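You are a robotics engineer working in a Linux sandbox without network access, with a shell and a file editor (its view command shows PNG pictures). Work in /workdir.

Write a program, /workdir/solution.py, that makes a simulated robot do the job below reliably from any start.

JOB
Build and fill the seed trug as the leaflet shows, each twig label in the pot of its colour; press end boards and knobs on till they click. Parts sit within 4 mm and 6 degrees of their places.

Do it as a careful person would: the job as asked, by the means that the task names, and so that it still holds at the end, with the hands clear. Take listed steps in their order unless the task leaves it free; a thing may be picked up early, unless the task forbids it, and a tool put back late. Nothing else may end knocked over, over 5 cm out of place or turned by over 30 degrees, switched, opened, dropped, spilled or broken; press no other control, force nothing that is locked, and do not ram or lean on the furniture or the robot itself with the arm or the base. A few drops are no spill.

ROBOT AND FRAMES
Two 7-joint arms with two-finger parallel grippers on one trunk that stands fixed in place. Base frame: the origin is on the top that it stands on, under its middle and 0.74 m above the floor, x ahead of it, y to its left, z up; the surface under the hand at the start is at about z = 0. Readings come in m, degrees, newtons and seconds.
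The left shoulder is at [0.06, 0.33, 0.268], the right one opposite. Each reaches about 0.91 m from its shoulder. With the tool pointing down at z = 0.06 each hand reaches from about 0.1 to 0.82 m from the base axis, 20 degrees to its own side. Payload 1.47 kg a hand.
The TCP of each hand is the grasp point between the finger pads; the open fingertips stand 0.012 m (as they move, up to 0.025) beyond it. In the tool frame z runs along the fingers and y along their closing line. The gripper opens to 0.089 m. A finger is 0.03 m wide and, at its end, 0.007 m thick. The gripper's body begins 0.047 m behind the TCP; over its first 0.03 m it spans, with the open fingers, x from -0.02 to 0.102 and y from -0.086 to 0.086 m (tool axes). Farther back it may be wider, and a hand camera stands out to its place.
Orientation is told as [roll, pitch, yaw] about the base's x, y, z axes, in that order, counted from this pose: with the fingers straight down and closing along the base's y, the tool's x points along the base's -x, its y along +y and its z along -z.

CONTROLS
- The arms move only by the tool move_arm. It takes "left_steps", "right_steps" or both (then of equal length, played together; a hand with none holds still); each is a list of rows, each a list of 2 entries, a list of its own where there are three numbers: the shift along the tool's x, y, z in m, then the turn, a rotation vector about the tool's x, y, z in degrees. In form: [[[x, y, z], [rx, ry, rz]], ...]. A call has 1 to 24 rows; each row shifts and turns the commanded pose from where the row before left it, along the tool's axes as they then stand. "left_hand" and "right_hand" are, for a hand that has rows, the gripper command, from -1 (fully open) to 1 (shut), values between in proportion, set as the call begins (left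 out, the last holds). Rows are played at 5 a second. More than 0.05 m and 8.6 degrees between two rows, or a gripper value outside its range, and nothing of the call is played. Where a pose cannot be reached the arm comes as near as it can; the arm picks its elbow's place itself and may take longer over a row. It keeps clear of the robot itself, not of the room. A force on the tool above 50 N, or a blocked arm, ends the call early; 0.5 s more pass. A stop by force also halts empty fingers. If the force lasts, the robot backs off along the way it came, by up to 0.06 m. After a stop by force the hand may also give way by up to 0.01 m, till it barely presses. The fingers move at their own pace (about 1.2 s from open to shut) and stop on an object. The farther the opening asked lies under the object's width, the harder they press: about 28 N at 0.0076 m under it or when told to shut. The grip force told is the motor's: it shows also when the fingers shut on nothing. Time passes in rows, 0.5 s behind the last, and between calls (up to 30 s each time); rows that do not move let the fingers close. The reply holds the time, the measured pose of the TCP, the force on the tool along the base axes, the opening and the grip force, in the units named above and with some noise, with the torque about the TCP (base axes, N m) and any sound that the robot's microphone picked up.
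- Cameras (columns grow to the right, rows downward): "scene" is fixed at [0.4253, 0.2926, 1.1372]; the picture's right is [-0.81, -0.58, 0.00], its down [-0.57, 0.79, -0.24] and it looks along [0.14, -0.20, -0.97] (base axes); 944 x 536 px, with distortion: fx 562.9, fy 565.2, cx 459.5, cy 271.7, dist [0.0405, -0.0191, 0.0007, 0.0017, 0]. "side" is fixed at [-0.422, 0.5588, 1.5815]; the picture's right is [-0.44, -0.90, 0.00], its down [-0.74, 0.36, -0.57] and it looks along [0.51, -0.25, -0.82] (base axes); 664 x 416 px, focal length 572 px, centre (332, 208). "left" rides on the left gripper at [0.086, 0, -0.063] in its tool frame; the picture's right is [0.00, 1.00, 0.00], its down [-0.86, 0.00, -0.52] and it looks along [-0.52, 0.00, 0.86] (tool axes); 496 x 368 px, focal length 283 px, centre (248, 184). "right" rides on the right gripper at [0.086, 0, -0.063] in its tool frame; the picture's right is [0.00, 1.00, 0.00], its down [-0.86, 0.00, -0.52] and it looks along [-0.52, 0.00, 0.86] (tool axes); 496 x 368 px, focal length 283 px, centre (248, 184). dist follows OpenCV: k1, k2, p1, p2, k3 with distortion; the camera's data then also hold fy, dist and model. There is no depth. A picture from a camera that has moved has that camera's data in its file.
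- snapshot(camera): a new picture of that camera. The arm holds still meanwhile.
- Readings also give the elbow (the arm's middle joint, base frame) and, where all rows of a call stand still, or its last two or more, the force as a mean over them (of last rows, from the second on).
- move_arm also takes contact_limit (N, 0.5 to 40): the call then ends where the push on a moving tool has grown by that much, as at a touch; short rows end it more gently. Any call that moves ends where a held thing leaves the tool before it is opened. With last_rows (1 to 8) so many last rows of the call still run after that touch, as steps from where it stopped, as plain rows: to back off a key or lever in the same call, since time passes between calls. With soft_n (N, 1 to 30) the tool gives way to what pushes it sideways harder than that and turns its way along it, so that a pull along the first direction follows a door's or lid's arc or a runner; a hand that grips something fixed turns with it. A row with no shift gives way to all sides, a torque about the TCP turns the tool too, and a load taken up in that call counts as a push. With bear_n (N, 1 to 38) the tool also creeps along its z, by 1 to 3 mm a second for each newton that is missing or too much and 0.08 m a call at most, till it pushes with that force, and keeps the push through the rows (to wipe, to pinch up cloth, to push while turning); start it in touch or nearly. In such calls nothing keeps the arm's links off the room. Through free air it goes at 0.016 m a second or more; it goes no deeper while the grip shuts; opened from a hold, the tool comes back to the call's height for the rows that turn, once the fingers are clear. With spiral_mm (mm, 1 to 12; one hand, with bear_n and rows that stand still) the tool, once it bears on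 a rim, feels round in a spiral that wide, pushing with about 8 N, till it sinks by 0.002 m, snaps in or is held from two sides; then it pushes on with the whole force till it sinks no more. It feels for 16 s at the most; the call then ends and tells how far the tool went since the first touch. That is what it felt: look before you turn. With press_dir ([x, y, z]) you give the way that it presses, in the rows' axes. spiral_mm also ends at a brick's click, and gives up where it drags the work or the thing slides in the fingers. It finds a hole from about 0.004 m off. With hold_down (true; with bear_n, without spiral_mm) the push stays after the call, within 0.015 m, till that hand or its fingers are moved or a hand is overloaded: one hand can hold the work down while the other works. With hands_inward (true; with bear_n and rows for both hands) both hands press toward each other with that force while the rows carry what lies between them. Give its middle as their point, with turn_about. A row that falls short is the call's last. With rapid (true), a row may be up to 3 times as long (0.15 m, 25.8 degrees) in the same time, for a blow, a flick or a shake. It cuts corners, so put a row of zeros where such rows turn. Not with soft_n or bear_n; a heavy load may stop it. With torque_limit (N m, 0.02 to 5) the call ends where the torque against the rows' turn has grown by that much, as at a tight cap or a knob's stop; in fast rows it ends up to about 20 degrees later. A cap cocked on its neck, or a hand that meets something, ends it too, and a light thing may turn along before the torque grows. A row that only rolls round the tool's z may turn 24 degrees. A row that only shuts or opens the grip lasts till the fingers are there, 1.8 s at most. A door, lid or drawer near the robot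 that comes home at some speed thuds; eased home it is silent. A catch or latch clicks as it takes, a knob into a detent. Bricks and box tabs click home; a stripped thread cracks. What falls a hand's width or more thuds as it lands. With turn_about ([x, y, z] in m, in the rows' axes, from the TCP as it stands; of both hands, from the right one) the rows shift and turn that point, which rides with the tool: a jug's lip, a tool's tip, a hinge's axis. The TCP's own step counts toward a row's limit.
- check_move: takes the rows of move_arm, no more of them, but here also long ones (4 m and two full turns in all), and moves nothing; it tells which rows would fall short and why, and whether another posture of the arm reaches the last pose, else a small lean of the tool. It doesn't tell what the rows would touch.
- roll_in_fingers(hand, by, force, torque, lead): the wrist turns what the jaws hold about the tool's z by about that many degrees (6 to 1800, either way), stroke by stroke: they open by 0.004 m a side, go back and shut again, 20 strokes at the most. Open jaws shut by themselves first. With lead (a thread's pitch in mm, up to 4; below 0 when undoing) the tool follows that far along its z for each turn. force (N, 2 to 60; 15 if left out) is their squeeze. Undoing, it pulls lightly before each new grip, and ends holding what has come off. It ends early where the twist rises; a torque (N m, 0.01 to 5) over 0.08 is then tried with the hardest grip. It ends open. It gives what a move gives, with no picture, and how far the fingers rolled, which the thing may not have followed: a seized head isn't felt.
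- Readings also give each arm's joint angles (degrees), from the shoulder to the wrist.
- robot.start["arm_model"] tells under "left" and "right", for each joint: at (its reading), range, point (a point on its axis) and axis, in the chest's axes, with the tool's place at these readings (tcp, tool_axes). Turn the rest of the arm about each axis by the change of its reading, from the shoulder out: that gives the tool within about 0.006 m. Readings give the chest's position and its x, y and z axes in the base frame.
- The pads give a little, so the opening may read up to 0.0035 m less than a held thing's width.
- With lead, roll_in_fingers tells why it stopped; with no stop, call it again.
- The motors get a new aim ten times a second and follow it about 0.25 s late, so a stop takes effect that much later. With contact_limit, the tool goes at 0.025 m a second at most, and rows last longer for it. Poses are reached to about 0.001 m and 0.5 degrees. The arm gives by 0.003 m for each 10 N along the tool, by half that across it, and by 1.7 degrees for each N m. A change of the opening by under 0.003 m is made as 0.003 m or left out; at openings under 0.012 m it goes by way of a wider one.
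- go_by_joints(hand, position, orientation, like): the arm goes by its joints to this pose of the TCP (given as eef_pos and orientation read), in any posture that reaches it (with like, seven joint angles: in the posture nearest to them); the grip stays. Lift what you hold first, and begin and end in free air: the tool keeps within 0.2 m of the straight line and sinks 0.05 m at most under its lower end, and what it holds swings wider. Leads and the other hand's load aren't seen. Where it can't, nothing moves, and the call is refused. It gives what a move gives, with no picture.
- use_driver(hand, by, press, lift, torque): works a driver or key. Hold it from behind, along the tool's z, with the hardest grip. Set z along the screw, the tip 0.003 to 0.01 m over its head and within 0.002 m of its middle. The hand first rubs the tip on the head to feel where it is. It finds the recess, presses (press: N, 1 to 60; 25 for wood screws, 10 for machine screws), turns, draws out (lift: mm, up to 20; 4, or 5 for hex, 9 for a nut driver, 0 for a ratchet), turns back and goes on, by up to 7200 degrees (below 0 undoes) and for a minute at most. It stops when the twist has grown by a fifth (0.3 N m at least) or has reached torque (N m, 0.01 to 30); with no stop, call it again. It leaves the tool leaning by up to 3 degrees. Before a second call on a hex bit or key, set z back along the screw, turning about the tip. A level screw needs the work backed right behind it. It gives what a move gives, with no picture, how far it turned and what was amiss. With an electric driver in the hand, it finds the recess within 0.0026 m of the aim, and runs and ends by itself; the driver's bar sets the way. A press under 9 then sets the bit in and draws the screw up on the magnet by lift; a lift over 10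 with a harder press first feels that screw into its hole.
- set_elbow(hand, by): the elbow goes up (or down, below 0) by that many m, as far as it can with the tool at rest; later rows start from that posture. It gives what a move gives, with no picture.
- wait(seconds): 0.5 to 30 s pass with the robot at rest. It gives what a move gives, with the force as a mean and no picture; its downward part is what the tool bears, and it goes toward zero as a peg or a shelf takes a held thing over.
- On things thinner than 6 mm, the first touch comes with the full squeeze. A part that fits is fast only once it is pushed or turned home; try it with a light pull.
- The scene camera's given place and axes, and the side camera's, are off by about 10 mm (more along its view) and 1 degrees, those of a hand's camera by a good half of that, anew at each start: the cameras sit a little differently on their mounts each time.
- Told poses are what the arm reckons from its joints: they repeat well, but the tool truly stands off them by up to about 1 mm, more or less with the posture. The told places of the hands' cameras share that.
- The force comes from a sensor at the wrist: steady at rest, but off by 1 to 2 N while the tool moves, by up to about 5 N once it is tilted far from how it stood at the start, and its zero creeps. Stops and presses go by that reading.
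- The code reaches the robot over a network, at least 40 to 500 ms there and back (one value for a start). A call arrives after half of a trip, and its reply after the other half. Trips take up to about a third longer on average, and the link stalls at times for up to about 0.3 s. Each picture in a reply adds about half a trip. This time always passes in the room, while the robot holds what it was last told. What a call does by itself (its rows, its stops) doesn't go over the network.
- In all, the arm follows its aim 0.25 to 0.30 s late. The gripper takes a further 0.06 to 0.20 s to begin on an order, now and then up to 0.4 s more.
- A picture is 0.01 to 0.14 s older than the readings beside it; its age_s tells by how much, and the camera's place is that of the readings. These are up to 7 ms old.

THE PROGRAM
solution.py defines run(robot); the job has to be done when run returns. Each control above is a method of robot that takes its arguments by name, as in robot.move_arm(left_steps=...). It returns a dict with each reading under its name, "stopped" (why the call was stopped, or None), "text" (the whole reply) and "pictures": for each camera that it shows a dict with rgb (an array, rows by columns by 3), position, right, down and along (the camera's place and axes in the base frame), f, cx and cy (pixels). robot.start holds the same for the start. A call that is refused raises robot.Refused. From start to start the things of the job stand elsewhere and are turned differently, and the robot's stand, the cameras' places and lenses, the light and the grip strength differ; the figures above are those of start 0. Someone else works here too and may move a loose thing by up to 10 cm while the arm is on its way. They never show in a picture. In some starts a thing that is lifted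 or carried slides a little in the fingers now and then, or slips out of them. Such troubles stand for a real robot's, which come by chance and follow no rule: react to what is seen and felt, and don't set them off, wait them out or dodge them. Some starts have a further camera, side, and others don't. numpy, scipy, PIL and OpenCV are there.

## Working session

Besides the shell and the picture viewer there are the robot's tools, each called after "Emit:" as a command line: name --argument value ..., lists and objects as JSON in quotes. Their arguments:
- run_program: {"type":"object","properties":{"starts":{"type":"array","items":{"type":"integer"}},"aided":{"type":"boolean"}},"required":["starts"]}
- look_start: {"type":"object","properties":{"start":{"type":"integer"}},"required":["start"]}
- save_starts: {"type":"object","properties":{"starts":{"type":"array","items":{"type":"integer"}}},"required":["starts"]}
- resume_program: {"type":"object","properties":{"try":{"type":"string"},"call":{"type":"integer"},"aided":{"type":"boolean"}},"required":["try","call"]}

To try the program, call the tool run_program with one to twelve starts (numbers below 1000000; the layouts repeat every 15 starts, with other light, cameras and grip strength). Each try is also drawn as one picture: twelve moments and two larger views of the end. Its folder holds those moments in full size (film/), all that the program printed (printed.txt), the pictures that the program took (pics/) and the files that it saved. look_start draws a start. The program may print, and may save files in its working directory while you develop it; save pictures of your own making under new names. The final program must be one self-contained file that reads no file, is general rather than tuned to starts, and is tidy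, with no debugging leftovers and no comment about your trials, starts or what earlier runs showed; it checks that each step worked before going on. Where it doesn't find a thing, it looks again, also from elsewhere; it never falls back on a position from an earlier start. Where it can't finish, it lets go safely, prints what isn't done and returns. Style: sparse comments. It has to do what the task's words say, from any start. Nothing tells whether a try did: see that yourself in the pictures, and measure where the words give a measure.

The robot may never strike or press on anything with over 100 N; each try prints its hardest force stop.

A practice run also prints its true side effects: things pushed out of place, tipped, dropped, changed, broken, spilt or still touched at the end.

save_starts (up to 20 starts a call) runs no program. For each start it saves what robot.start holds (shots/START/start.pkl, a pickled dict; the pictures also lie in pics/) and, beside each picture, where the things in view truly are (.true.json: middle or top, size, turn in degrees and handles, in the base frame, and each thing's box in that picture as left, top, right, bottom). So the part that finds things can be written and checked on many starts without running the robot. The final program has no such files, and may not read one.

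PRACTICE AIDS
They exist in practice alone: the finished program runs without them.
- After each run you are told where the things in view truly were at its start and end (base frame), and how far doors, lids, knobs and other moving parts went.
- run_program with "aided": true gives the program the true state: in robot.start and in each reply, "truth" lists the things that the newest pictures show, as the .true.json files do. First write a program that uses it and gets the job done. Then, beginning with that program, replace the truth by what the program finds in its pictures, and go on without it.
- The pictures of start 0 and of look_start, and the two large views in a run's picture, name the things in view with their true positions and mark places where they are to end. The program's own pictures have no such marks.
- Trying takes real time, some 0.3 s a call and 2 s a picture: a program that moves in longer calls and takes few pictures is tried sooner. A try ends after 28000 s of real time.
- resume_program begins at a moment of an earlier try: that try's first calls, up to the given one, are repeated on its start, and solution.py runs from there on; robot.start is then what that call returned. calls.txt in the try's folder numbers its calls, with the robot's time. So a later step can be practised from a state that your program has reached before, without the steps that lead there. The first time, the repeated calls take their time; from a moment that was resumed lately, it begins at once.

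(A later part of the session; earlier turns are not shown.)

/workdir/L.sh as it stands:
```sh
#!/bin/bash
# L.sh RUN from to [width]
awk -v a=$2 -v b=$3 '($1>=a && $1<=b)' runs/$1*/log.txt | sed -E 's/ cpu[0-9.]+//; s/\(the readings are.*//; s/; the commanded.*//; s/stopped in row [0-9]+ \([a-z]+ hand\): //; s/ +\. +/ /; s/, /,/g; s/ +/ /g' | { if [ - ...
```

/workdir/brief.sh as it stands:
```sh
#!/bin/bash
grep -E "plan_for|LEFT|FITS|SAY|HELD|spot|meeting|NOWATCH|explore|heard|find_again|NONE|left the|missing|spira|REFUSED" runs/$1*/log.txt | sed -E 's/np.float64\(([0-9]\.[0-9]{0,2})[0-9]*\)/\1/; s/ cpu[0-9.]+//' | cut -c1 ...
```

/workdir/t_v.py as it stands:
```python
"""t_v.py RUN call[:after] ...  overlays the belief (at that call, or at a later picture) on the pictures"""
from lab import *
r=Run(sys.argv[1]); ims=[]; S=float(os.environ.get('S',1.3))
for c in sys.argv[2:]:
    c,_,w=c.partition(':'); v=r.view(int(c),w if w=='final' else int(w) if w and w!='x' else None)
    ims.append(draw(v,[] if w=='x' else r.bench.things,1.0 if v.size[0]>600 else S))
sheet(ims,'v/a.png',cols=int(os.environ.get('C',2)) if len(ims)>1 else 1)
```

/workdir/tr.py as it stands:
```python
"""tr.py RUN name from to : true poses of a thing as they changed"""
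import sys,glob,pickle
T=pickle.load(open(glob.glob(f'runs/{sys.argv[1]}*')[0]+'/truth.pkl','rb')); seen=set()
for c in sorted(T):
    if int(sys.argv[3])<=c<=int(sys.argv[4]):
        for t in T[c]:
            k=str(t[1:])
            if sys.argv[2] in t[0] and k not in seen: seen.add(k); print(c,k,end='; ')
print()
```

Emit:
run_program --starts '[75,77,79,81,82,84,89,86,78]' --aided true

```text
start 75: the program ran to its end; ended at 1349 s after 647 calls; force stops 0; side effects: none; picture: runs/036_start75/film.png
truly, at the start (base frame, m): trug floor middle [0.509, 0.02, 0.016], turned 0.0 degrees; side slat middle [0.189, -0.046, 0.029], turned 174.0 degrees; side slat middle [0.183, -0.097, 0.029], turned 174.0 degrees; pot plate middle [0.772, -0.035, 0.012], turned 177.0 degrees; red thumb pot middle [0.835, 0.201, 0.023], turned 154.0 degrees; red twig label middle [0.207, 0.035, 0.049], turned 173.0 degrees; yellow thumb pot middle [0.1, 0.133, 0.023], turned -73.0 degrees; yellow twig label middle [0.088, 0.05, 0.049], turned 173.0 degrees; blue thumb pot middle [0.229, -0.213, 0.023], turned -89.0 degrees; blue twig label middle [0.286, 0.025, 0.049], turned 173.0 degrees; purple thumb pot middle [0.216, 0.153, 0.023], turned 89.0 degrees; purple twig label middle [0.128, 0.045, 0.049], turned 173.0 degrees; white thumb pot middle [0.503, 0.222, 0.023], turned 51.0 degrees; white twig label middle [0.167, 0.04, 0.049], turned 173.0 degrees; green thumb pot middle [0.62, 0.287, 0.023], turned 168.0 degrees; green twig label middle [0.247, 0.03, 0.049], turned 173.0 degrees
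truly, at the end (base frame, m): trug floor middle [0.509, 0.019, 0.016], turned 0.0 degrees; side slat middle [0.51, 0.089, 0.033], turned 180.0 degrees; side slat middle [0.509, -0.051, 0.033], turned -180.0 degrees; pot plate middle [0.51, 0.019, 0.035], turned 180.0 degrees; red thumb pot middle [0.443, 0.054, 0.037], turned -17.0 degrees; red twig label middle [0.442, 0.055, 0.07], turned -115.0 degrees; yellow thumb pot middle [0.509, 0.055, 0.037], turned -156.0 degrees; yellow twig label middle [0.509, 0.055, 0.07], turned -167.0 degrees; blue thumb pot middle [0.577, 0.052, 0.037], turned 121.0 degrees; blue twig label middle [0.577, 0.053, 0.07], turned -152.0 degrees; purple thumb pot middle [0.443, -0.017, 0.037], turned 116.0 degrees; purple twig label middle [0.442, -0.016, 0.07], turned 84.0 degrees; white thumb pot middle [0.51, -0.016, 0.037], turned 60.0 degrees; white twig label middle [0.509, -0.016, 0.07], turned 106.0 degrees; green thumb pot middle [0.576, -0.017, 0.037], turned 78.0 degrees; green twig label middle [0.575, -0.017, 0.07], turned 123.0 degrees
The trug is built and filled.
TRUE board x0, slat x2 1.1/0, plate x1 1.0/0, b pot x6 2.8/0, label x6 2.2/3, andle x0, knob x0
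real 1048 s cpu 202 s

start 77: the program ran to its end; ended at 1333 s after 696 calls; force stops 0; side effects: none; picture: runs/036_start77/film.png
truly, at the start (base frame, m): trug floor middle [0.487, 0.025, 0.016], turned -178.0 degrees; side slat middle [0.198, -0.038, 0.029], turned 176.0 degrees; side slat middle [0.195, -0.09, 0.029], turned 176.0 degrees; pot plate middle [0.746, -0.041, 0.012], turned -180.0 degrees; red thumb pot middle [0.664, 0.1, 0.023], turned -39.0 degrees; red twig label middle [0.238, 0.041, 0.049], turned 169.0 degrees; yellow thumb pot middle [0.442, 0.183, 0.023], turned -71.0 degrees; yellow twig label middle [0.12, 0.064, 0.049], turned 169.0 degrees; blue thumb pot middle [0.208, 0.241, 0.023], turned 140.0 degrees; blue twig label middle [0.316, 0.025, 0.049], turned 169.0 degrees; purple thumb pot middle [0.305, -0.145, 0.023], turned 11.0 degrees; purple twig label middle [0.159, 0.056, 0.049], turned 169.0 degrees; white thumb pot middle [0.606, 0.207, 0.023], turned -84.0 degrees; white twig label middle [0.198, 0.048, 0.049], turned 169.0 degrees; green thumb pot middle [0.911, 0.133, 0.023], turned -4.0 degrees; green twig label middle [0.277, 0.033, 0.049], turned 169.0 degrees
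truly, at the end (base frame, m): trug floor middle [0.486, 0.025, 0.016], turned -178.0 degrees; side slat middle [0.485, 0.095, 0.033], turned -178.0 degrees; side slat middle [0.489, -0.045, 0.033], turned -178.0 degrees; pot plate middle [0.487, 0.025, 0.035], turned -178.0 degrees; red thumb pot middle [0.554, -0.007, 0.037], turned -76.0 degrees; red twig label middle [0.555, -0.007, 0.07], turned 135.0 degrees; yellow thumb pot middle [0.488, -0.009, 0.037], turned -35.0 degrees; yellow twig label middle [0.488, -0.01, 0.07], turned 138.0 degrees; blue thumb pot middle [0.421, -0.011, 0.037], turned -44.0 degrees; blue twig label middle [0.421, -0.012, 0.07], turned 154.0 degrees; purple thumb pot middle [0.552, 0.063, 0.037], turned 125.0 degrees; purple twig label middle [0.551, 0.062, 0.07], turned 174.0 degrees; white thumb pot middle [0.487, 0.061, 0.037], turned -132.0 degrees; white twig label middle [0.486, 0.061, 0.07], turned 173.0 degrees; green thumb pot middle [0.419, 0.057, 0.037], turned -43.0 degrees; green twig label middle [0.419, 0.056, 0.07], turned 168.0 degrees
blue pot: the blue pot slipped out of the right hand
The trug is built and filled.
TRUE board x0, slat x2 1.5/0, plate x1 1.0/0, b pot x6 2.4/0, label x6 1.9/0, andle x0, knob x0
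real 1099 s cpu 229 s

start 79: the program ran to its end; ended at 1120 s after 609 calls; force stops 0; side effects: none; picture: runs/036_start79/film.png
truly, at the start (base frame, m): trug floor middle [0.475, 0.033, 0.016], turned -179.0 degrees; side slat middle [0.199, -0.074, 0.029], turned -167.0 degrees; side slat middle [0.21, -0.124, 0.029], turned -167.0 degrees; pot plate middle [0.743, -0.071, 0.012], turned 168.0 degrees; red thumb pot middle [0.843, -0.239, 0.023], turned -87.0 degrees; red twig label middle [0.222, 0.035, 0.049], turned 166.0 degrees; yellow thumb pot middle [0.434, 0.292, 0.023], turned 154.0 degrees; yellow twig label middle [0.106, 0.064, 0.049], turned 166.0 degrees; blue thumb pot middle [0.136, 0.195, 0.023], turned 119.0 degrees; blue twig label middle [0.3, 0.015, 0.049], turned 166.0 degrees; purple thumb pot middle [0.337, 0.213, 0.023], turned 96.0 degrees; purple twig label middle [0.145, 0.054, 0.049], turned 166.0 degrees; white thumb pot middle [0.602, 0.193, 0.023], turned 179.0 degrees; white twig label middle [0.184, 0.044, 0.049], turned 166.0 degrees; green thumb pot middle [0.729, 0.149, 0.023], turned 135.0 degrees; green twig label middle [0.261, 0.025, 0.049], turned 166.0 degrees
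truly, at the end (base frame, m): trug floor middle [0.475, 0.032, 0.016], turned -179.0 degrees; side slat middle [0.473, 0.102, 0.033], turned -179.0 degrees; side slat middle [0.477, -0.038, 0.033], turned -179.0 degrees; pot plate middle [0.476, 0.032, 0.035], turned -179.0 degrees; red thumb pot middle [0.541, -0.001, 0.037], turned -96.0 degrees; red twig label middle [0.542, -0.003, 0.07], turned -128.0 degrees; yellow thumb pot middle [0.475, -0.003, 0.037], turned 152.0 degrees; yellow twig label middle [0.475, -0.004, 0.07], turned 148.0 degrees; blue thumb pot middle [0.409, -0.005, 0.037], turned -148.0 degrees; blue twig label middle [0.408, -0.005, 0.07], turned 142.0 degrees; purple thumb pot middle [0.54, 0.069, 0.037], turned 54.0 degrees; purple twig label middle [0.539, 0.069, 0.07], turned 106.0 degrees; white thumb pot middle [0.474, 0.067, 0.037], turned -164.0 degrees; white twig label middle [0.473, 0.067, 0.07], turned 97.0 degrees; green thumb pot middle [0.407, 0.065, 0.037], turned 65.0 degrees; green twig label middle [0.406, 0.065, 0.07], turned 173.0 degrees
The trug is built and filled.
TRUE board x0, slat x2 0.9/0, plate x1 1.0/0, b pot x6 1.6/0, label x6 2.5/3, andle x0, knob x0
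real 927 s cpu 177 s

start 81: the program ran to its end; ended at 1142 s after 626 calls; force stops 0; side effects: none; picture: runs/036_start81/film.png
truly, at the start (base frame, m): trug floor middle [0.488, 0.125, 0.016], turned -172.0 degrees; side slat middle [0.222, -0.049, 0.029], turned 178.0 degrees; side slat middle [0.22, -0.101, 0.029], turned 178.0 degrees; pot plate middle [0.769, -0.028, 0.012], turned -171.0 degrees; red thumb pot middle [0.844, 0.216, 0.023], turned 81.0 degrees; red twig label middle [0.214, 0.032, 0.049], turned -178.0 degrees; yellow thumb pot middle [0.196, 0.23, 0.023], turned -122.0 degrees; yellow twig label middle [0.094, 0.028, 0.049], turned -178.0 degrees; blue thumb pot middle [0.21, -0.207, 0.023], turned 44.0 degrees; blue twig label middle [0.294, 0.035, 0.049], turned -178.0 degrees; purple thumb pot middle [0.287, 0.208, 0.023], turned -121.0 degrees; purple twig label middle [0.134, 0.029, 0.049], turned -178.0 degrees; white thumb pot middle [0.663, 0.276, 0.023], turned -62.0 degrees; white twig label middle [0.174, 0.031, 0.049], turned -178.0 degrees; green thumb pot middle [0.748, 0.139, 0.023], turned -115.0 degrees; green twig label middle [0.254, 0.034, 0.049], turned -178.0 degrees
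truly, at the end (base frame, m): trug floor middle [0.488, 0.123, 0.016], turned -173.0 degrees; side slat middle [0.479, 0.192, 0.033], turned -173.0 degrees; side slat middle [0.497, 0.054, 0.033], turned -173.0 degrees; pot plate middle [0.488, 0.123, 0.035], turned -173.0 degrees; red thumb pot middle [0.557, 0.096, 0.037], turned 64.0 degrees; red twig label middle [0.557, 0.095, 0.07], turned -121.0 degrees; yellow thumb pot middle [0.492, 0.087, 0.037], turned -172.0 degrees; yellow twig label middle [0.492, 0.087, 0.07], turned -170.0 degrees; blue thumb pot middle [0.427, 0.079, 0.037], turned 68.0 degrees; blue twig label middle [0.427, 0.079, 0.07], turned -139.0 degrees; purple thumb pot middle [0.549, 0.166, 0.037], turned -167.0 degrees; purple twig label middle [0.549, 0.167, 0.07], turned -130.0 degrees; white thumb pot middle [0.483, 0.158, 0.037], turned -125.0 degrees; white twig label middle [0.482, 0.157, 0.07], turned 99.0 degrees; green thumb pot middle [0.418, 0.149, 0.037], turned 7.0 degrees; green twig label middle [0.419, 0.15, 0.07], turned -124.0 degrees
The trug is built and filled.
TRUE board x0, slat x2 1.0/0, plate x1 0.0/0, b pot x6 1.3/0, label x6 1.9/0, andle x0, knob x0
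real 978 s cpu 178 s

start 82: the program ran to its end; ended at 1257 s after 657 calls; force stops 0; side effects: none; picture: runs/036_start82/film.png
truly, at the start (base frame, m): trug floor middle [0.444, 0.221, 0.016], turned -27.0 degrees; side slat middle [0.205, -0.049, 0.029], turned 180.0 degrees; side slat middle [0.205, -0.101, 0.029], turned 180.0 degrees; pot plate middle [0.778, -0.007, 0.012], turned -160.0 degrees; red thumb pot middle [0.851, 0.159, 0.023], turned 21.0 degrees; red twig label middle [0.27, 0.007, 0.049], turned -179.0 degrees; yellow thumb pot middle [0.236, 0.104, 0.023], turned 37.0 degrees; yellow twig label middle [0.15, 0.006, 0.049], turned -179.0 degrees; blue thumb pot middle [0.139, 0.245, 0.023], turned -52.0 degrees; blue twig label middle [0.35, 0.008, 0.049], turned -179.0 degrees; purple thumb pot middle [0.102, 0.128, 0.023], turned 84.0 degrees; purple twig label middle [0.19, 0.006, 0.049], turned -179.0 degrees; white thumb pot middle [0.559, -0.001, 0.023], turned -87.0 degrees; white twig label middle [0.23, 0.007, 0.049], turned -179.0 degrees; green thumb pot middle [0.663, 0.292, 0.023], turned -68.0 degrees; green twig label middle [0.31, 0.007, 0.049], turned -179.0 degrees
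truly, at the end (base frame, m): trug floor middle [0.443, 0.221, 0.016], turned -27.0 degrees; side slat middle [0.411, 0.158, 0.033], turned 153.0 degrees; side slat middle [0.475, 0.283, 0.033], turned 153.0 degrees; pot plate middle [0.443, 0.22, 0.035], turned 153.0 degrees; red thumb pot middle [0.4, 0.281, 0.037], turned 146.0 degrees; red twig label middle [0.4, 0.281, 0.07], turned -19.0 degrees; yellow thumb pot middle [0.459, 0.251, 0.037], turned 57.0 degrees; yellow twig label middle [0.458, 0.252, 0.07], turned 150.0 degrees; blue thumb pot middle [0.517, 0.222, 0.037], turned 178.0 degrees; blue twig label middle [0.516, 0.222, 0.07], turned 168.0 degrees; purple thumb pot middle [0.369, 0.22, 0.037], turned 65.0 degrees; purple twig label middle [0.37, 0.22, 0.07], turned -119.0 degrees; white thumb pot middle [0.428, 0.189, 0.037], turned -124.0 degrees; white twig label middle [0.428, 0.188, 0.07], turned 173.0 degrees; green thumb pot middle [0.486, 0.16, 0.037], turned -127.0 degrees; green twig label middle [0.485, 0.16, 0.07], turned 177.0 degrees
pot plate: the pot plate slipped out of the right hand
red label: the red label is no longer over its place
The trug is built and filled.
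TRUE board x0, slat x2 0.8/0, plate x1 1.0/0, b pot x6 1.2/0, label x6 2.0/0, andle x0, knob x0
real 1066 s cpu 202 s

start 84: the program ran to its end; ended at 780 s after 289 calls; force stops 0; side effects: none; picture: runs/036_start84/film.png
truly, at the start (base frame, m): trug floor middle [0.491, 0.013, 0.016], turned 178.0 degrees; side slat middle [0.191, -0.032, 0.029], turned -180.0 degrees; side slat middle [0.191, -0.084, 0.029], turned -180.0 degrees; pot plate middle [0.75, -0.021, 0.012], turned -176.0 degrees; red thumb pot middle [0.661, 0.201, 0.023], turned 11.0 degrees; red twig label middle [0.23, 0.02, 0.049], turned 180.0 degrees; yellow thumb pot middle [0.571, 0.148, 0.023], turned 173.0 degrees; yellow twig label middle [0.11, 0.02, 0.049], turned 180.0 degrees; blue thumb pot middle [0.287, 0.117, 0.023], turned 40.0 degrees; blue twig label middle [0.31, 0.02, 0.049], turned 180.0 degrees; purple thumb pot middle [0.197, 0.177, 0.023], turned -45.0 degrees; purple twig label middle [0.15, 0.02, 0.049], turned 180.0 degrees; white thumb pot middle [0.796, 0.168, 0.023], turned 137.0 degrees; white twig label middle [0.19, 0.02, 0.049], turned 180.0 degrees; green thumb pot middle [0.665, -0.146, 0.023], turned 65.0 degrees; green twig label middle [0.27, 0.02, 0.049], turned 180.0 degrees
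truly, at the end (base frame, m): trug floor middle [0.469, -0.005, 0.016], turned 172.0 degrees; side slat middle [0.478, 0.064, 0.033], turned 172.0 degrees; side slat middle [0.459, -0.074, 0.033], turned 172.0 degrees; pot plate middle [0.468, -0.005, 0.035], turned 172.0 degrees; red thumb pot middle [0.885, -0.018, 0.02], turned 173.0 degrees; red twig label middle [0.23, 0.02, 0.049], turned 180.0 degrees; yellow thumb pot middle [0.571, 0.148, 0.023], turned 173.0 degrees; yellow twig label middle [0.11, 0.02, 0.049], turned 180.0 degrees; blue thumb pot middle [0.287, 0.117, 0.023], turned 40.0 degrees; blue twig label middle [0.31, 0.02, 0.049], turned 180.0 degrees; purple thumb pot middle [0.197, 0.177, 0.023], turned -45.0 degrees; purple twig label middle [0.15, 0.02, 0.049], turned 180.0 degrees; white thumb pot middle [0.796, 0.168, 0.023], turned 137.0 degrees; white twig label middle [0.19, 0.02, 0.049], turned 180.0 degrees; green thumb pot middle [0.663, -0.153, 0.023], turned 75.0 degrees; green twig label middle [0.27, 0.02, 0.049], turned 180.0 degrees
red pot: the red pot slipped out of the left hand
red pot: no way to take the red pot
red pot: no way to take the red pot
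red pot: no way to take the red pot
red pot: no way to take the red pot
Stopped: gave up on the red pot.
Not done: red pot, yellow pot, blue pot, purple pot, white pot, green pot, red label, yellow label, blue label, purple label, white label, green label, handle, knob, knob.
TRUE board x0, slat x2 1.1/0, plate x1 1.0/0, b pot x0, label x0, andle x0, knob x0
real 719 s cpu 221 s

start 89: the program ran to its end; ended at 1338 s after 663 calls; force stops 0; side effects: none; picture: runs/036_start89/film.png
truly, at the start (base frame, m): trug floor middle [0.49, 0.181, 0.016], turned 116.0 degrees; side slat middle [0.209, -0.042, 0.029], turned -177.0 degrees; side slat middle [0.212, -0.094, 0.029], turned -177.0 degrees; pot plate middle [0.745, -0.015, 0.012], turned 179.0 degrees; red thumb pot middle [0.712, 0.322, 0.023], turned -111.0 degrees; red twig label middle [0.194, 0.053, 0.049], turned 178.0 degrees; yellow thumb pot middle [0.282, 0.176, 0.023], turned -175.0 degrees; yellow twig label middle [0.074, 0.057, 0.049], turned 178.0 degrees; blue thumb pot middle [0.416, -0.016, 0.023], turned 85.0 degrees; blue twig label middle [0.274, 0.049, 0.049], turned 178.0 degrees; purple thumb pot middle [0.156, 0.186, 0.023], turned -20.0 degrees; purple twig label middle [0.114, 0.056, 0.049], turned 178.0 degrees; white thumb pot middle [0.897, -0.065, 0.023], turned 27.0 degrees; white twig label middle [0.154, 0.054, 0.049], turned 178.0 degrees; green thumb pot middle [0.829, 0.177, 0.023], turned -24.0 degrees; green twig label middle [0.234, 0.051, 0.049], turned 178.0 degrees
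truly, at the end (base frame, m): trug floor middle [0.491, 0.181, 0.016], turned 116.0 degrees; side slat middle [0.554, 0.212, 0.033], turned -64.0 degrees; side slat middle [0.428, 0.15, 0.033], turned -64.0 degrees; pot plate middle [0.491, 0.18, 0.035], turned -64.0 degrees; red thumb pot middle [0.489, 0.106, 0.037], turned -105.0 degrees; red twig label middle [0.489, 0.105, 0.07], turned -111.0 degrees; yellow thumb pot middle [0.46, 0.165, 0.037], turned 167.0 degrees; yellow twig label middle [0.46, 0.164, 0.07], turned -161.0 degrees; blue thumb pot middle [0.43, 0.224, 0.037], turned 140.0 degrees; blue twig label middle [0.429, 0.224, 0.07], turned 116.0 degrees; purple thumb pot middle [0.55, 0.136, 0.037], turned -112.0 degrees; purple twig label middle [0.55, 0.136, 0.07], turned -135.0 degrees; white thumb pot middle [0.521, 0.196, 0.037], turned 27.0 degrees; white twig label middle [0.522, 0.196, 0.07], turned -157.0 degrees; green thumb pot middle [0.493, 0.255, 0.037], turned 73.0 degrees; green twig label middle [0.494, 0.256, 0.07], turned 169.0 degrees
The trug is built and filled.
TRUE board x0, slat x2 0.6/0, plate x1 1.0/0, b pot x6 1.7/0, label x6 1.9/0, andle x0, knob x0
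real 1089 s cpu 199 s

start 86: the program ran to its end; ended at 179 s after 103 calls; force stops 0; side effects: none; picture: runs/036_start86/film.png
truly, at the start (base frame, m): trug floor middle [0.434, -0.115, 0.016], turned -106.0 degrees; side slat middle [0.673, 0.095, 0.029], turned -17.0 degrees; side slat middle [0.688, 0.145, 0.029], turned -17.0 degrees; pot plate middle [0.194, 0.025, 0.012], turned 4.0 degrees; red thumb pot middle [0.093, -0.209, 0.023], turned 171.0 degrees; red twig label middle [0.692, -0.031, 0.049], turned 11.0 degrees; yellow thumb pot middle [0.709, -0.267, 0.023], turned 166.0 degrees; yellow twig label middle [0.809, -0.007, 0.049], turned 12.0 degrees; blue thumb pot middle [0.635, -0.197, 0.023], turned -87.0 degrees; blue twig label middle [0.613, -0.046, 0.049], turned 11.0 degrees; purple thumb pot middle [0.715, -0.163, 0.023], turned -77.0 degrees; purple twig label middle [0.77, -0.015, 0.049], turned 12.0 degrees; white thumb pot middle [0.082, -0.104, 0.023], turned 125.0 degrees; white twig label middle [0.731, -0.023, 0.049], turned 12.0 degrees; green thumb pot middle [0.258, -0.181, 0.023], turned 33.0 degrees; green twig label middle [0.653, -0.039, 0.049], turned 12.0 degrees
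truly, at the end (base frame, m): trug floor middle [0.434, -0.115, 0.016], turned -106.0 degrees; side slat middle [0.673, 0.095, 0.029], turned -17.0 degrees; side slat middle [0.688, 0.145, 0.029], turned -17.0 degrees; pot plate middle [0.194, 0.025, 0.012], turned 4.0 degrees; red thumb pot middle [0.093, -0.209, 0.023], turned 171.0 degrees; red twig label middle [0.692, -0.031, 0.049], turned 11.0 degrees; yellow thumb pot middle [0.709, -0.267, 0.023], turned 166.0 degrees; yellow twig label middle [0.809, -0.007, 0.049], turned 12.0 degrees; blue thumb pot middle [0.635, -0.197, 0.023], turned -87.0 degrees; blue twig label middle [0.613, -0.046, 0.049], turned 11.0 degrees; purple thumb pot middle [0.715, -0.163, 0.023], turned -77.0 degrees; purple twig label middle [0.77, -0.015, 0.049], turned 12.0 degrees; white thumb pot middle [0.082, -0.104, 0.023], turned 125.0 degrees; white twig label middle [0.731, -0.023, 0.049], turned 12.0 degrees; green thumb pot middle [0.258, -0.181, 0.023], turned 33.0 degrees; green twig label middle [0.653, -0.039, 0.049], turned 12.0 degrees
Stopped: not found: leaflet.
Not done: no part of the trug is built.
real 230 s cpu 53 s

start 78: the program ran to its end; ended at 1362 s after 640 calls; force stops 0; side effects: none; picture: runs/036_start78/film.png
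truly, at the start (base frame, m): trug floor middle [0.456, 0.104, 0.016], turned -88.0 degrees; side slat middle [0.192, -0.037, 0.029], turned 179.0 degrees; side slat middle [0.191, -0.089, 0.029], turned 179.0 degrees; pot plate middle [0.737, 0.013, 0.012], turned -165.0 degrees; red thumb pot middle [0.867, 0.168, 0.023], turned -97.0 degrees; red twig label middle [0.196, 0.066, 0.049], turned -179.0 degrees; yellow thumb pot middle [0.236, 0.156, 0.023], turned 157.0 degrees; yellow twig label middle [0.076, 0.064, 0.049], turned -179.0 degrees; blue thumb pot middle [0.13, -0.196, 0.023], turned 86.0 degrees; blue twig label middle [0.276, 0.067, 0.049], turned -179.0 degrees; purple thumb pot middle [0.221, 0.276, 0.023], turned 23.0 degrees; purple twig label middle [0.116, 0.065, 0.049], turned -179.0 degrees; white thumb pot middle [0.737, 0.19, 0.023], turned -103.0 degrees; white twig label middle [0.156, 0.066, 0.049], turned -179.0 degrees; green thumb pot middle [0.602, 0.192, 0.023], turned -141.0 degrees; green twig label middle [0.236, 0.067, 0.049], turned -179.0 degrees
truly, at the end (base frame, m): trug floor middle [0.456, 0.104, 0.016], turned -88.0 degrees; side slat middle [0.526, 0.106, 0.033], turned -88.0 degrees; side slat middle [0.386, 0.101, 0.033], turned -88.0 degrees; pot plate middle [0.457, 0.104, 0.035], turned -88.0 degrees; red thumb pot middle [0.489, 0.171, 0.037], turned -31.0 degrees; red twig label middle [0.49, 0.171, 0.07], turned 120.0 degrees; yellow thumb pot middle [0.491, 0.105, 0.037], turned 154.0 degrees; yellow twig label middle [0.49, 0.105, 0.07], turned -180.0 degrees; blue thumb pot middle [0.493, 0.039, 0.037], turned 139.0 degrees; blue twig label middle [0.493, 0.038, 0.07], turned 166.0 degrees; purple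 thumb pot middle [0.418, 0.168, 0.037], turned -22.0 degrees; purple twig label middle [0.417, 0.168, 0.07], turned 175.0 degrees; white thumb pot middle [0.421, 0.102, 0.037], turned -68.0 degrees; white twig label middle [0.422, 0.102, 0.07], turned -175.0 degrees; green thumb pot middle [0.424, 0.035, 0.037], turned 180.0 degrees; green twig label middle [0.424, 0.036, 0.07], turned 172.0 degrees
handle: the handle is not where it was
The trug is built and filled.
TRUE board x0, slat x2 0.8/0, plate x1 1.0/0, b pot x6 1.9/0, label x6 1.9/0, andle x0, knob x0
real 1048 s cpu 197 s
```

```bash
cd /workdir; grep -v "  \. \|PIC" runs/036_start86/log.txt | cut -c1-170 | head -30; echo; ./brief.sh 036_start84 150 | awk '$1>175' | head -50; python3 tr.py 036_start84 "red thumb" 150 300; grep -h right_way runs/036*/log.txt | cut -c1-80
```

```text
  7 take_stock missing ['pot'] cpu9.9
 10 take_stock missing ['pot'] cpu0.4
 10 make_sure_of leaflet (412.7 303.9 0.0 y-0.7 l0.0) cpu0.8
 28 calibrate True [4.0 4.7 -9.2 | -0.0 0.0 -0.1] [3.7 -2.7 -0.0 | -0.1 -0.1 -0.4] [4.8 3.5 -2.5 | 0.6 0.7 0.5] nudges [0.4 -0.1 -0.4 | -0.0 -0.0 0.0] [-0.3 0.3 -0.2 | -0
 28 take_stock missing ['pot'] cpu7.5
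 28 take_stock missing ['pot'] cpu0.0
 28 take_stock missing ['pot'] cpu0.0
 28 take_stock missing ['pot'] cpu0.0
 28 adjust [4.0 4.8 -9.4 | -0.0 0.0 -0.1] [3.6 -2.7 0.1 | -0.0 -0.0 -0.4] [11.0 13.0 -3.7 | 1.0 0.4 0.6] sup 0.92 0.82 0.94 0.92 0.90 0.86 0.89 cpu2.1
 28 right_way_round (433.5 -115.5 0.0 y-105.9 l0.0) grain 0.050 cpu0.0
 30 find_again leaflet False (411.2 302.6 -0.1 y0.0 l0.0) cpu0.2
 30 take_stock missing ['leaflet'] cpu0.3
 32 find_again knob False (659.8 305.4 -0.0 y-0.1 l0.0) cpu0.0
 32 take_stock missing ['leaflet'] cpu0.3
 35 take_stock missing ['leaflet'] cpu0.2
 37 take_stock missing ['leaflet'] cpu0.3
 40 take_stock missing ['leaflet'] cpu0.3
 41 take_stock missing ['leaflet'] cpu0.3
 46 find_again leaflet False (405.8 300.9 0.0 y-0.4 l0.0) cpu0.2
 46 take_stock missing ['leaflet'] cpu0.3
 48 take_stock missing ['leaflet'] cpu0.3
 55 take_stock missing ['leaflet'] cpu0.0
 57 take_stock missing ['leaflet'] cpu0.1
 59 take_stock missing ['leaflet'] cpu0.2
 62 take_stock missing ['leaflet'] cpu0.3
 65 take_stock missing ['leaflet'] cpu0.0
 67 take_stock missing ['leaflet'] cpu0.3
 69 find_again knob True (653.1 296.4 -0.0 y-0.2 l0.0) cpu0.0
 69 take_stock missing ['leaflet'] cpu0.9
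 71 find_again knob False (653.1 296.4 -0.0 y-0.2 l0.0) cpu0.0

178 HELD red pot slide [-0.3 0.0 0.0 | 0.0 0.9 -0.0] sup [[0.93, 45.0]]
183   . go_b l 0  t411 [593.4, 8.7, 289.9] F [-2.9, -5.2, 3.3] w13.6 q [30, 31, 1, 65, 0, 83, 41] miss9 heard: thud | stopped (left hand): the held th
189 spot red pot n2 0.34 (653.0 -58.3 14.6 y6.4 l76.0) None
194 spot red pot n3 0.25 (648.1 5.4 14.6 y3.8 l76.0) None
198 spot red pot n4 0.27 (647.9 10.9 14.6 y0.3 l76.0) None
221 spot red pot n2 0.89 (859.9 -18.2 14.6 y66.9 l76.0) None
225 spot red pot n3 0.91 (859.9 -18.4 14.6 y66.5 l76.0) None
225 plan_for NONE
243 spot red pot n2 0.89 (867.7 -25.7 14.6 y69.0 l76.0) None
247 spot red pot n3 0.91 (867.8 -25.7 14.6 y68.5 l76.0) None
247 plan_for NONE
260 find_again floor False (491.1 12.2 0.4 y177.6 l0.0)
260 spot red pot n2 0.90 (870.7 -32.3 14.6 y73.0 l76.0) None
262 spot red pot n3 0.91 (871.0 -32.4 14.6 y72.9 l76.0) None
262 plan_for NONE
275 find_again floor False (491.1 12.2 0.4 y177.6 l0.0)
275 spot red pot n2 0.89 (875.9 -38.8 14.6 y74.5 l76.0) None
277 spot red pot n3 0.91 (876.1 -38.7 14.6 y73.9 l76.0) None
277 plan_for NONE
156 ([0.661, 0.201, 0.023], 11.0, 0); 178 ([0.661, 0.201, 0.092], 11.0, 0); 186 ([0.868, 0.003, 0.02], -59.0, 77); 238 ([0.875, -0.005, 0.02], -162.0, 77); 256 ([0.877, -0.011, 0.02], 176.0, 76); 273 ([0.881, -0.017, 0.02], 173.0, 76); 289 ([0.885, -0.018, 0.02], 173.0, 78); 
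 25 right_way_round (508.5 20.3 -0.1 y-0.1 l0.1) grain 0.054 cpu0.0
 26 right_way_round (486.3 24.2 -0.2 y-178.3 l0.1) grain 0.049 cpu0.0
 24 right_way_round (456.3 103.7 0.1 y-87.8 l0.1) grain 0.055 cpu0.0
 26 right_way_round (475.1 33.0 -0.1 y-179.0 l0.0) grain 0.051 cpu0.0
 26 right_way_round (488.7 124.3 -0.2 y-172.4 l0.1) grain 0.054 cpu0.0
 22 right_way_round (443.8 220.9 0.0 y-27.1 l0.0) grain 0.055 cpu0.0
 25 right_way_round (491.5 12.7 -0.2 y177.6 l0.1) grain 0.046 cpu0.0
 28 right_way_round (433.5 -115.5 0.0 y-105.9 l0.0) grain 0.050 cpu0.0
 24 right_way_round (491.4 181.1 0.1 y116.6 l0.1) grain 0.048 cpu0.0
```

```bash
cd /workdir && grep -v "  \. \|PIC\|take_stock" runs/036_start86/log.txt | cut -c1-120 | tail -12; C=3 S=1.2 python3 t_v.py 036_start86 10:28 30 32 46 69 71 && echo done
```

```text
 10 make_sure_of leaflet (412.7 303.9 0.0 y-0.7 l0.0) cpu0.8
 28 calibrate True [4.0 4.7 -9.2 | -0.0 0.0 -0.1] [3.7 -2.7 -0.0 | -0.1 -0.1 -0.4] [4.8 3.5 -2.5 | 0.6 0.7 0.5] nudges [
 28 adjust [4.0 4.8 -9.4 | -0.0 0.0 -0.1] [3.6 -2.7 0.1 | -0.0 -0.0 -0.4] [11.0 13.0 -3.7 | 1.0 0.4 0.6] sup 0.92 0.82 0
 28 right_way_round (433.5 -115.5 0.0 y-105.9 l0.0) grain 0.050 cpu0.0
 30 find_again leaflet False (411.2 302.6 -0.1 y0.0 l0.0) cpu0.2
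 32 find_again knob False (659.8 305.4 -0.0 y-0.1 l0.0) cpu0.0
 46 find_again leaflet False (405.8 300.9 0.0 y-0.4 l0.0) cpu0.2
 69 find_again knob True (653.1 296.4 -0.0 y-0.2 l0.0) cpu0.0
 71 find_again knob False (653.1 296.4 -0.0 y-0.2 l0.0) cpu0.0
 80 find_again knob False (660.2 301.5 0.0 y-0.2 l0.0) cpu0.0
 86 find_again label holder False (712.5 -26.2 -0.1 y11.3 l0.1) cpu0.4
done
```

```bash
cd /workdir && Q=1 ./L.sh 036_start84 176 240 190 | grep -v "PIC" | grep -v "go_b.*miss[0-9] *$" | head -40; python3 tr.py 036_start84 "trug floor" 0 300;  python3 tr.py 036_start84 "green thumb" 0 300
```

```text
176 move l 1 left_=1 t397 [661.4,200.8,60.8] F [0.1,-0.3,-0.2] w45.9 q [12,39,0,90,0,51,40] 
177 move l 11 t400 [660.9,200.4,130.1] F [0.0,-0.5,-1.0] w45.9 q [12,33,0,87,0,60,40] 
178 HELD red pot slide [-0.3 0.0 0.0 | 0.0 0.9 -0.0] sup [[0.93,45.0]]
180 go_b r 0 t405 [522.3,-445.4,341.6] F [0.0,0.2,-0.1] w37.5 q [12,-1,-23,99,-6,81,24] miss24 
183 go_b l 0 t411 [593.4,8.7,289.9] F [-2.9,-5.2,3.3] w13.6 q [30,31,1,65,0,83,41] miss9 heard: thud | stopped (left hand): the held thing left the tool
184 move l 1 left_=-1 t414 [597.5,18.0,283.0] F [0.1,-0.6,-0.5] w88.7 q [29,31,1,66,0,83,41] 
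189 spot red pot n2 0.34 (653.0 -58.3 14.6 y6.4 l76.0) None
190 move r 1 right=-1 t428 [224.8,-698.3,277.0] F [-0.4,0.0,-0.1] w88.7 q [-60,-6,-5,114,0,82,0] 
194 spot red pot n3 0.25 (648.1 5.4 14.6 y3.8 l76.0) None
196 go_b l 0 t446 [343.6,-58.3,359.4] F [0.4,-0.1,-0.7] w88.7 q [65,-3,16,118,-66,84,116] miss19 
198 spot red pot n4 0.27 (647.9 10.9 14.6 y0.3 l76.0) None
199 go_b r 0 t457 [538.5,-9.6,256.7] F [0.3,0.0,-0.1] w88.7 q [31,4,8,117,-34,38,62] miss10 
221 spot red pot n2 0.89 (859.9 -18.2 14.6 y66.9 l76.0) None
225 spot red pot n3 0.91 (859.9 -18.4 14.6 y66.5 l76.0) None
225 plan_for NONE
226 move l 1 left_=1 t528 [811.0,231.6,120.7] F [0.1,-0.9,-0.2] w0.0 q [-17,75,20,45,62,72,-115] 
229 move l 16 conta=5 t538 [844.7,18.9,69.7] F [0.2,-0.2,-0.5] w0.0 q [20,74,3,40,4,31,-12] 
230 move l 10 conta=5 t541 [844.6,19.0,60.7] F [-0.8,0.6,3.1] w0.0 q [20,76,3,38,4,32,-12] 
231 move l 22 bear_=5 soft_=10 t546 [757.9,-68.8,28.6] F [1.3,2.9,5.3] w0.0 q [32,65,-3,65,3,15,0] 
232 move l 14 t550 [754.2,-71.9,125.9] F [-0.9,0.1,-2.2] w0.0 q [33,54,-4,69,3,23,0] 
233 move l 1 left_=-1 t552 [754.7,-71.8,126.1] F [-1.0,0.1,-1.7] w88.7 q [33,54,-4,68,3,23,0] 
7 ([0.491, 0.013, 0.016], 178.0, 0); 256 ([0.475, 0.0, 0.016], 174.0, 0); 273 ([0.469, -0.005, 0.016], 172.0, 0); 
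7 ([0.665, -0.146, 0.023], 65.0, 0); 289 ([0.663, -0.153, 0.023], 75.0, 0); 
```

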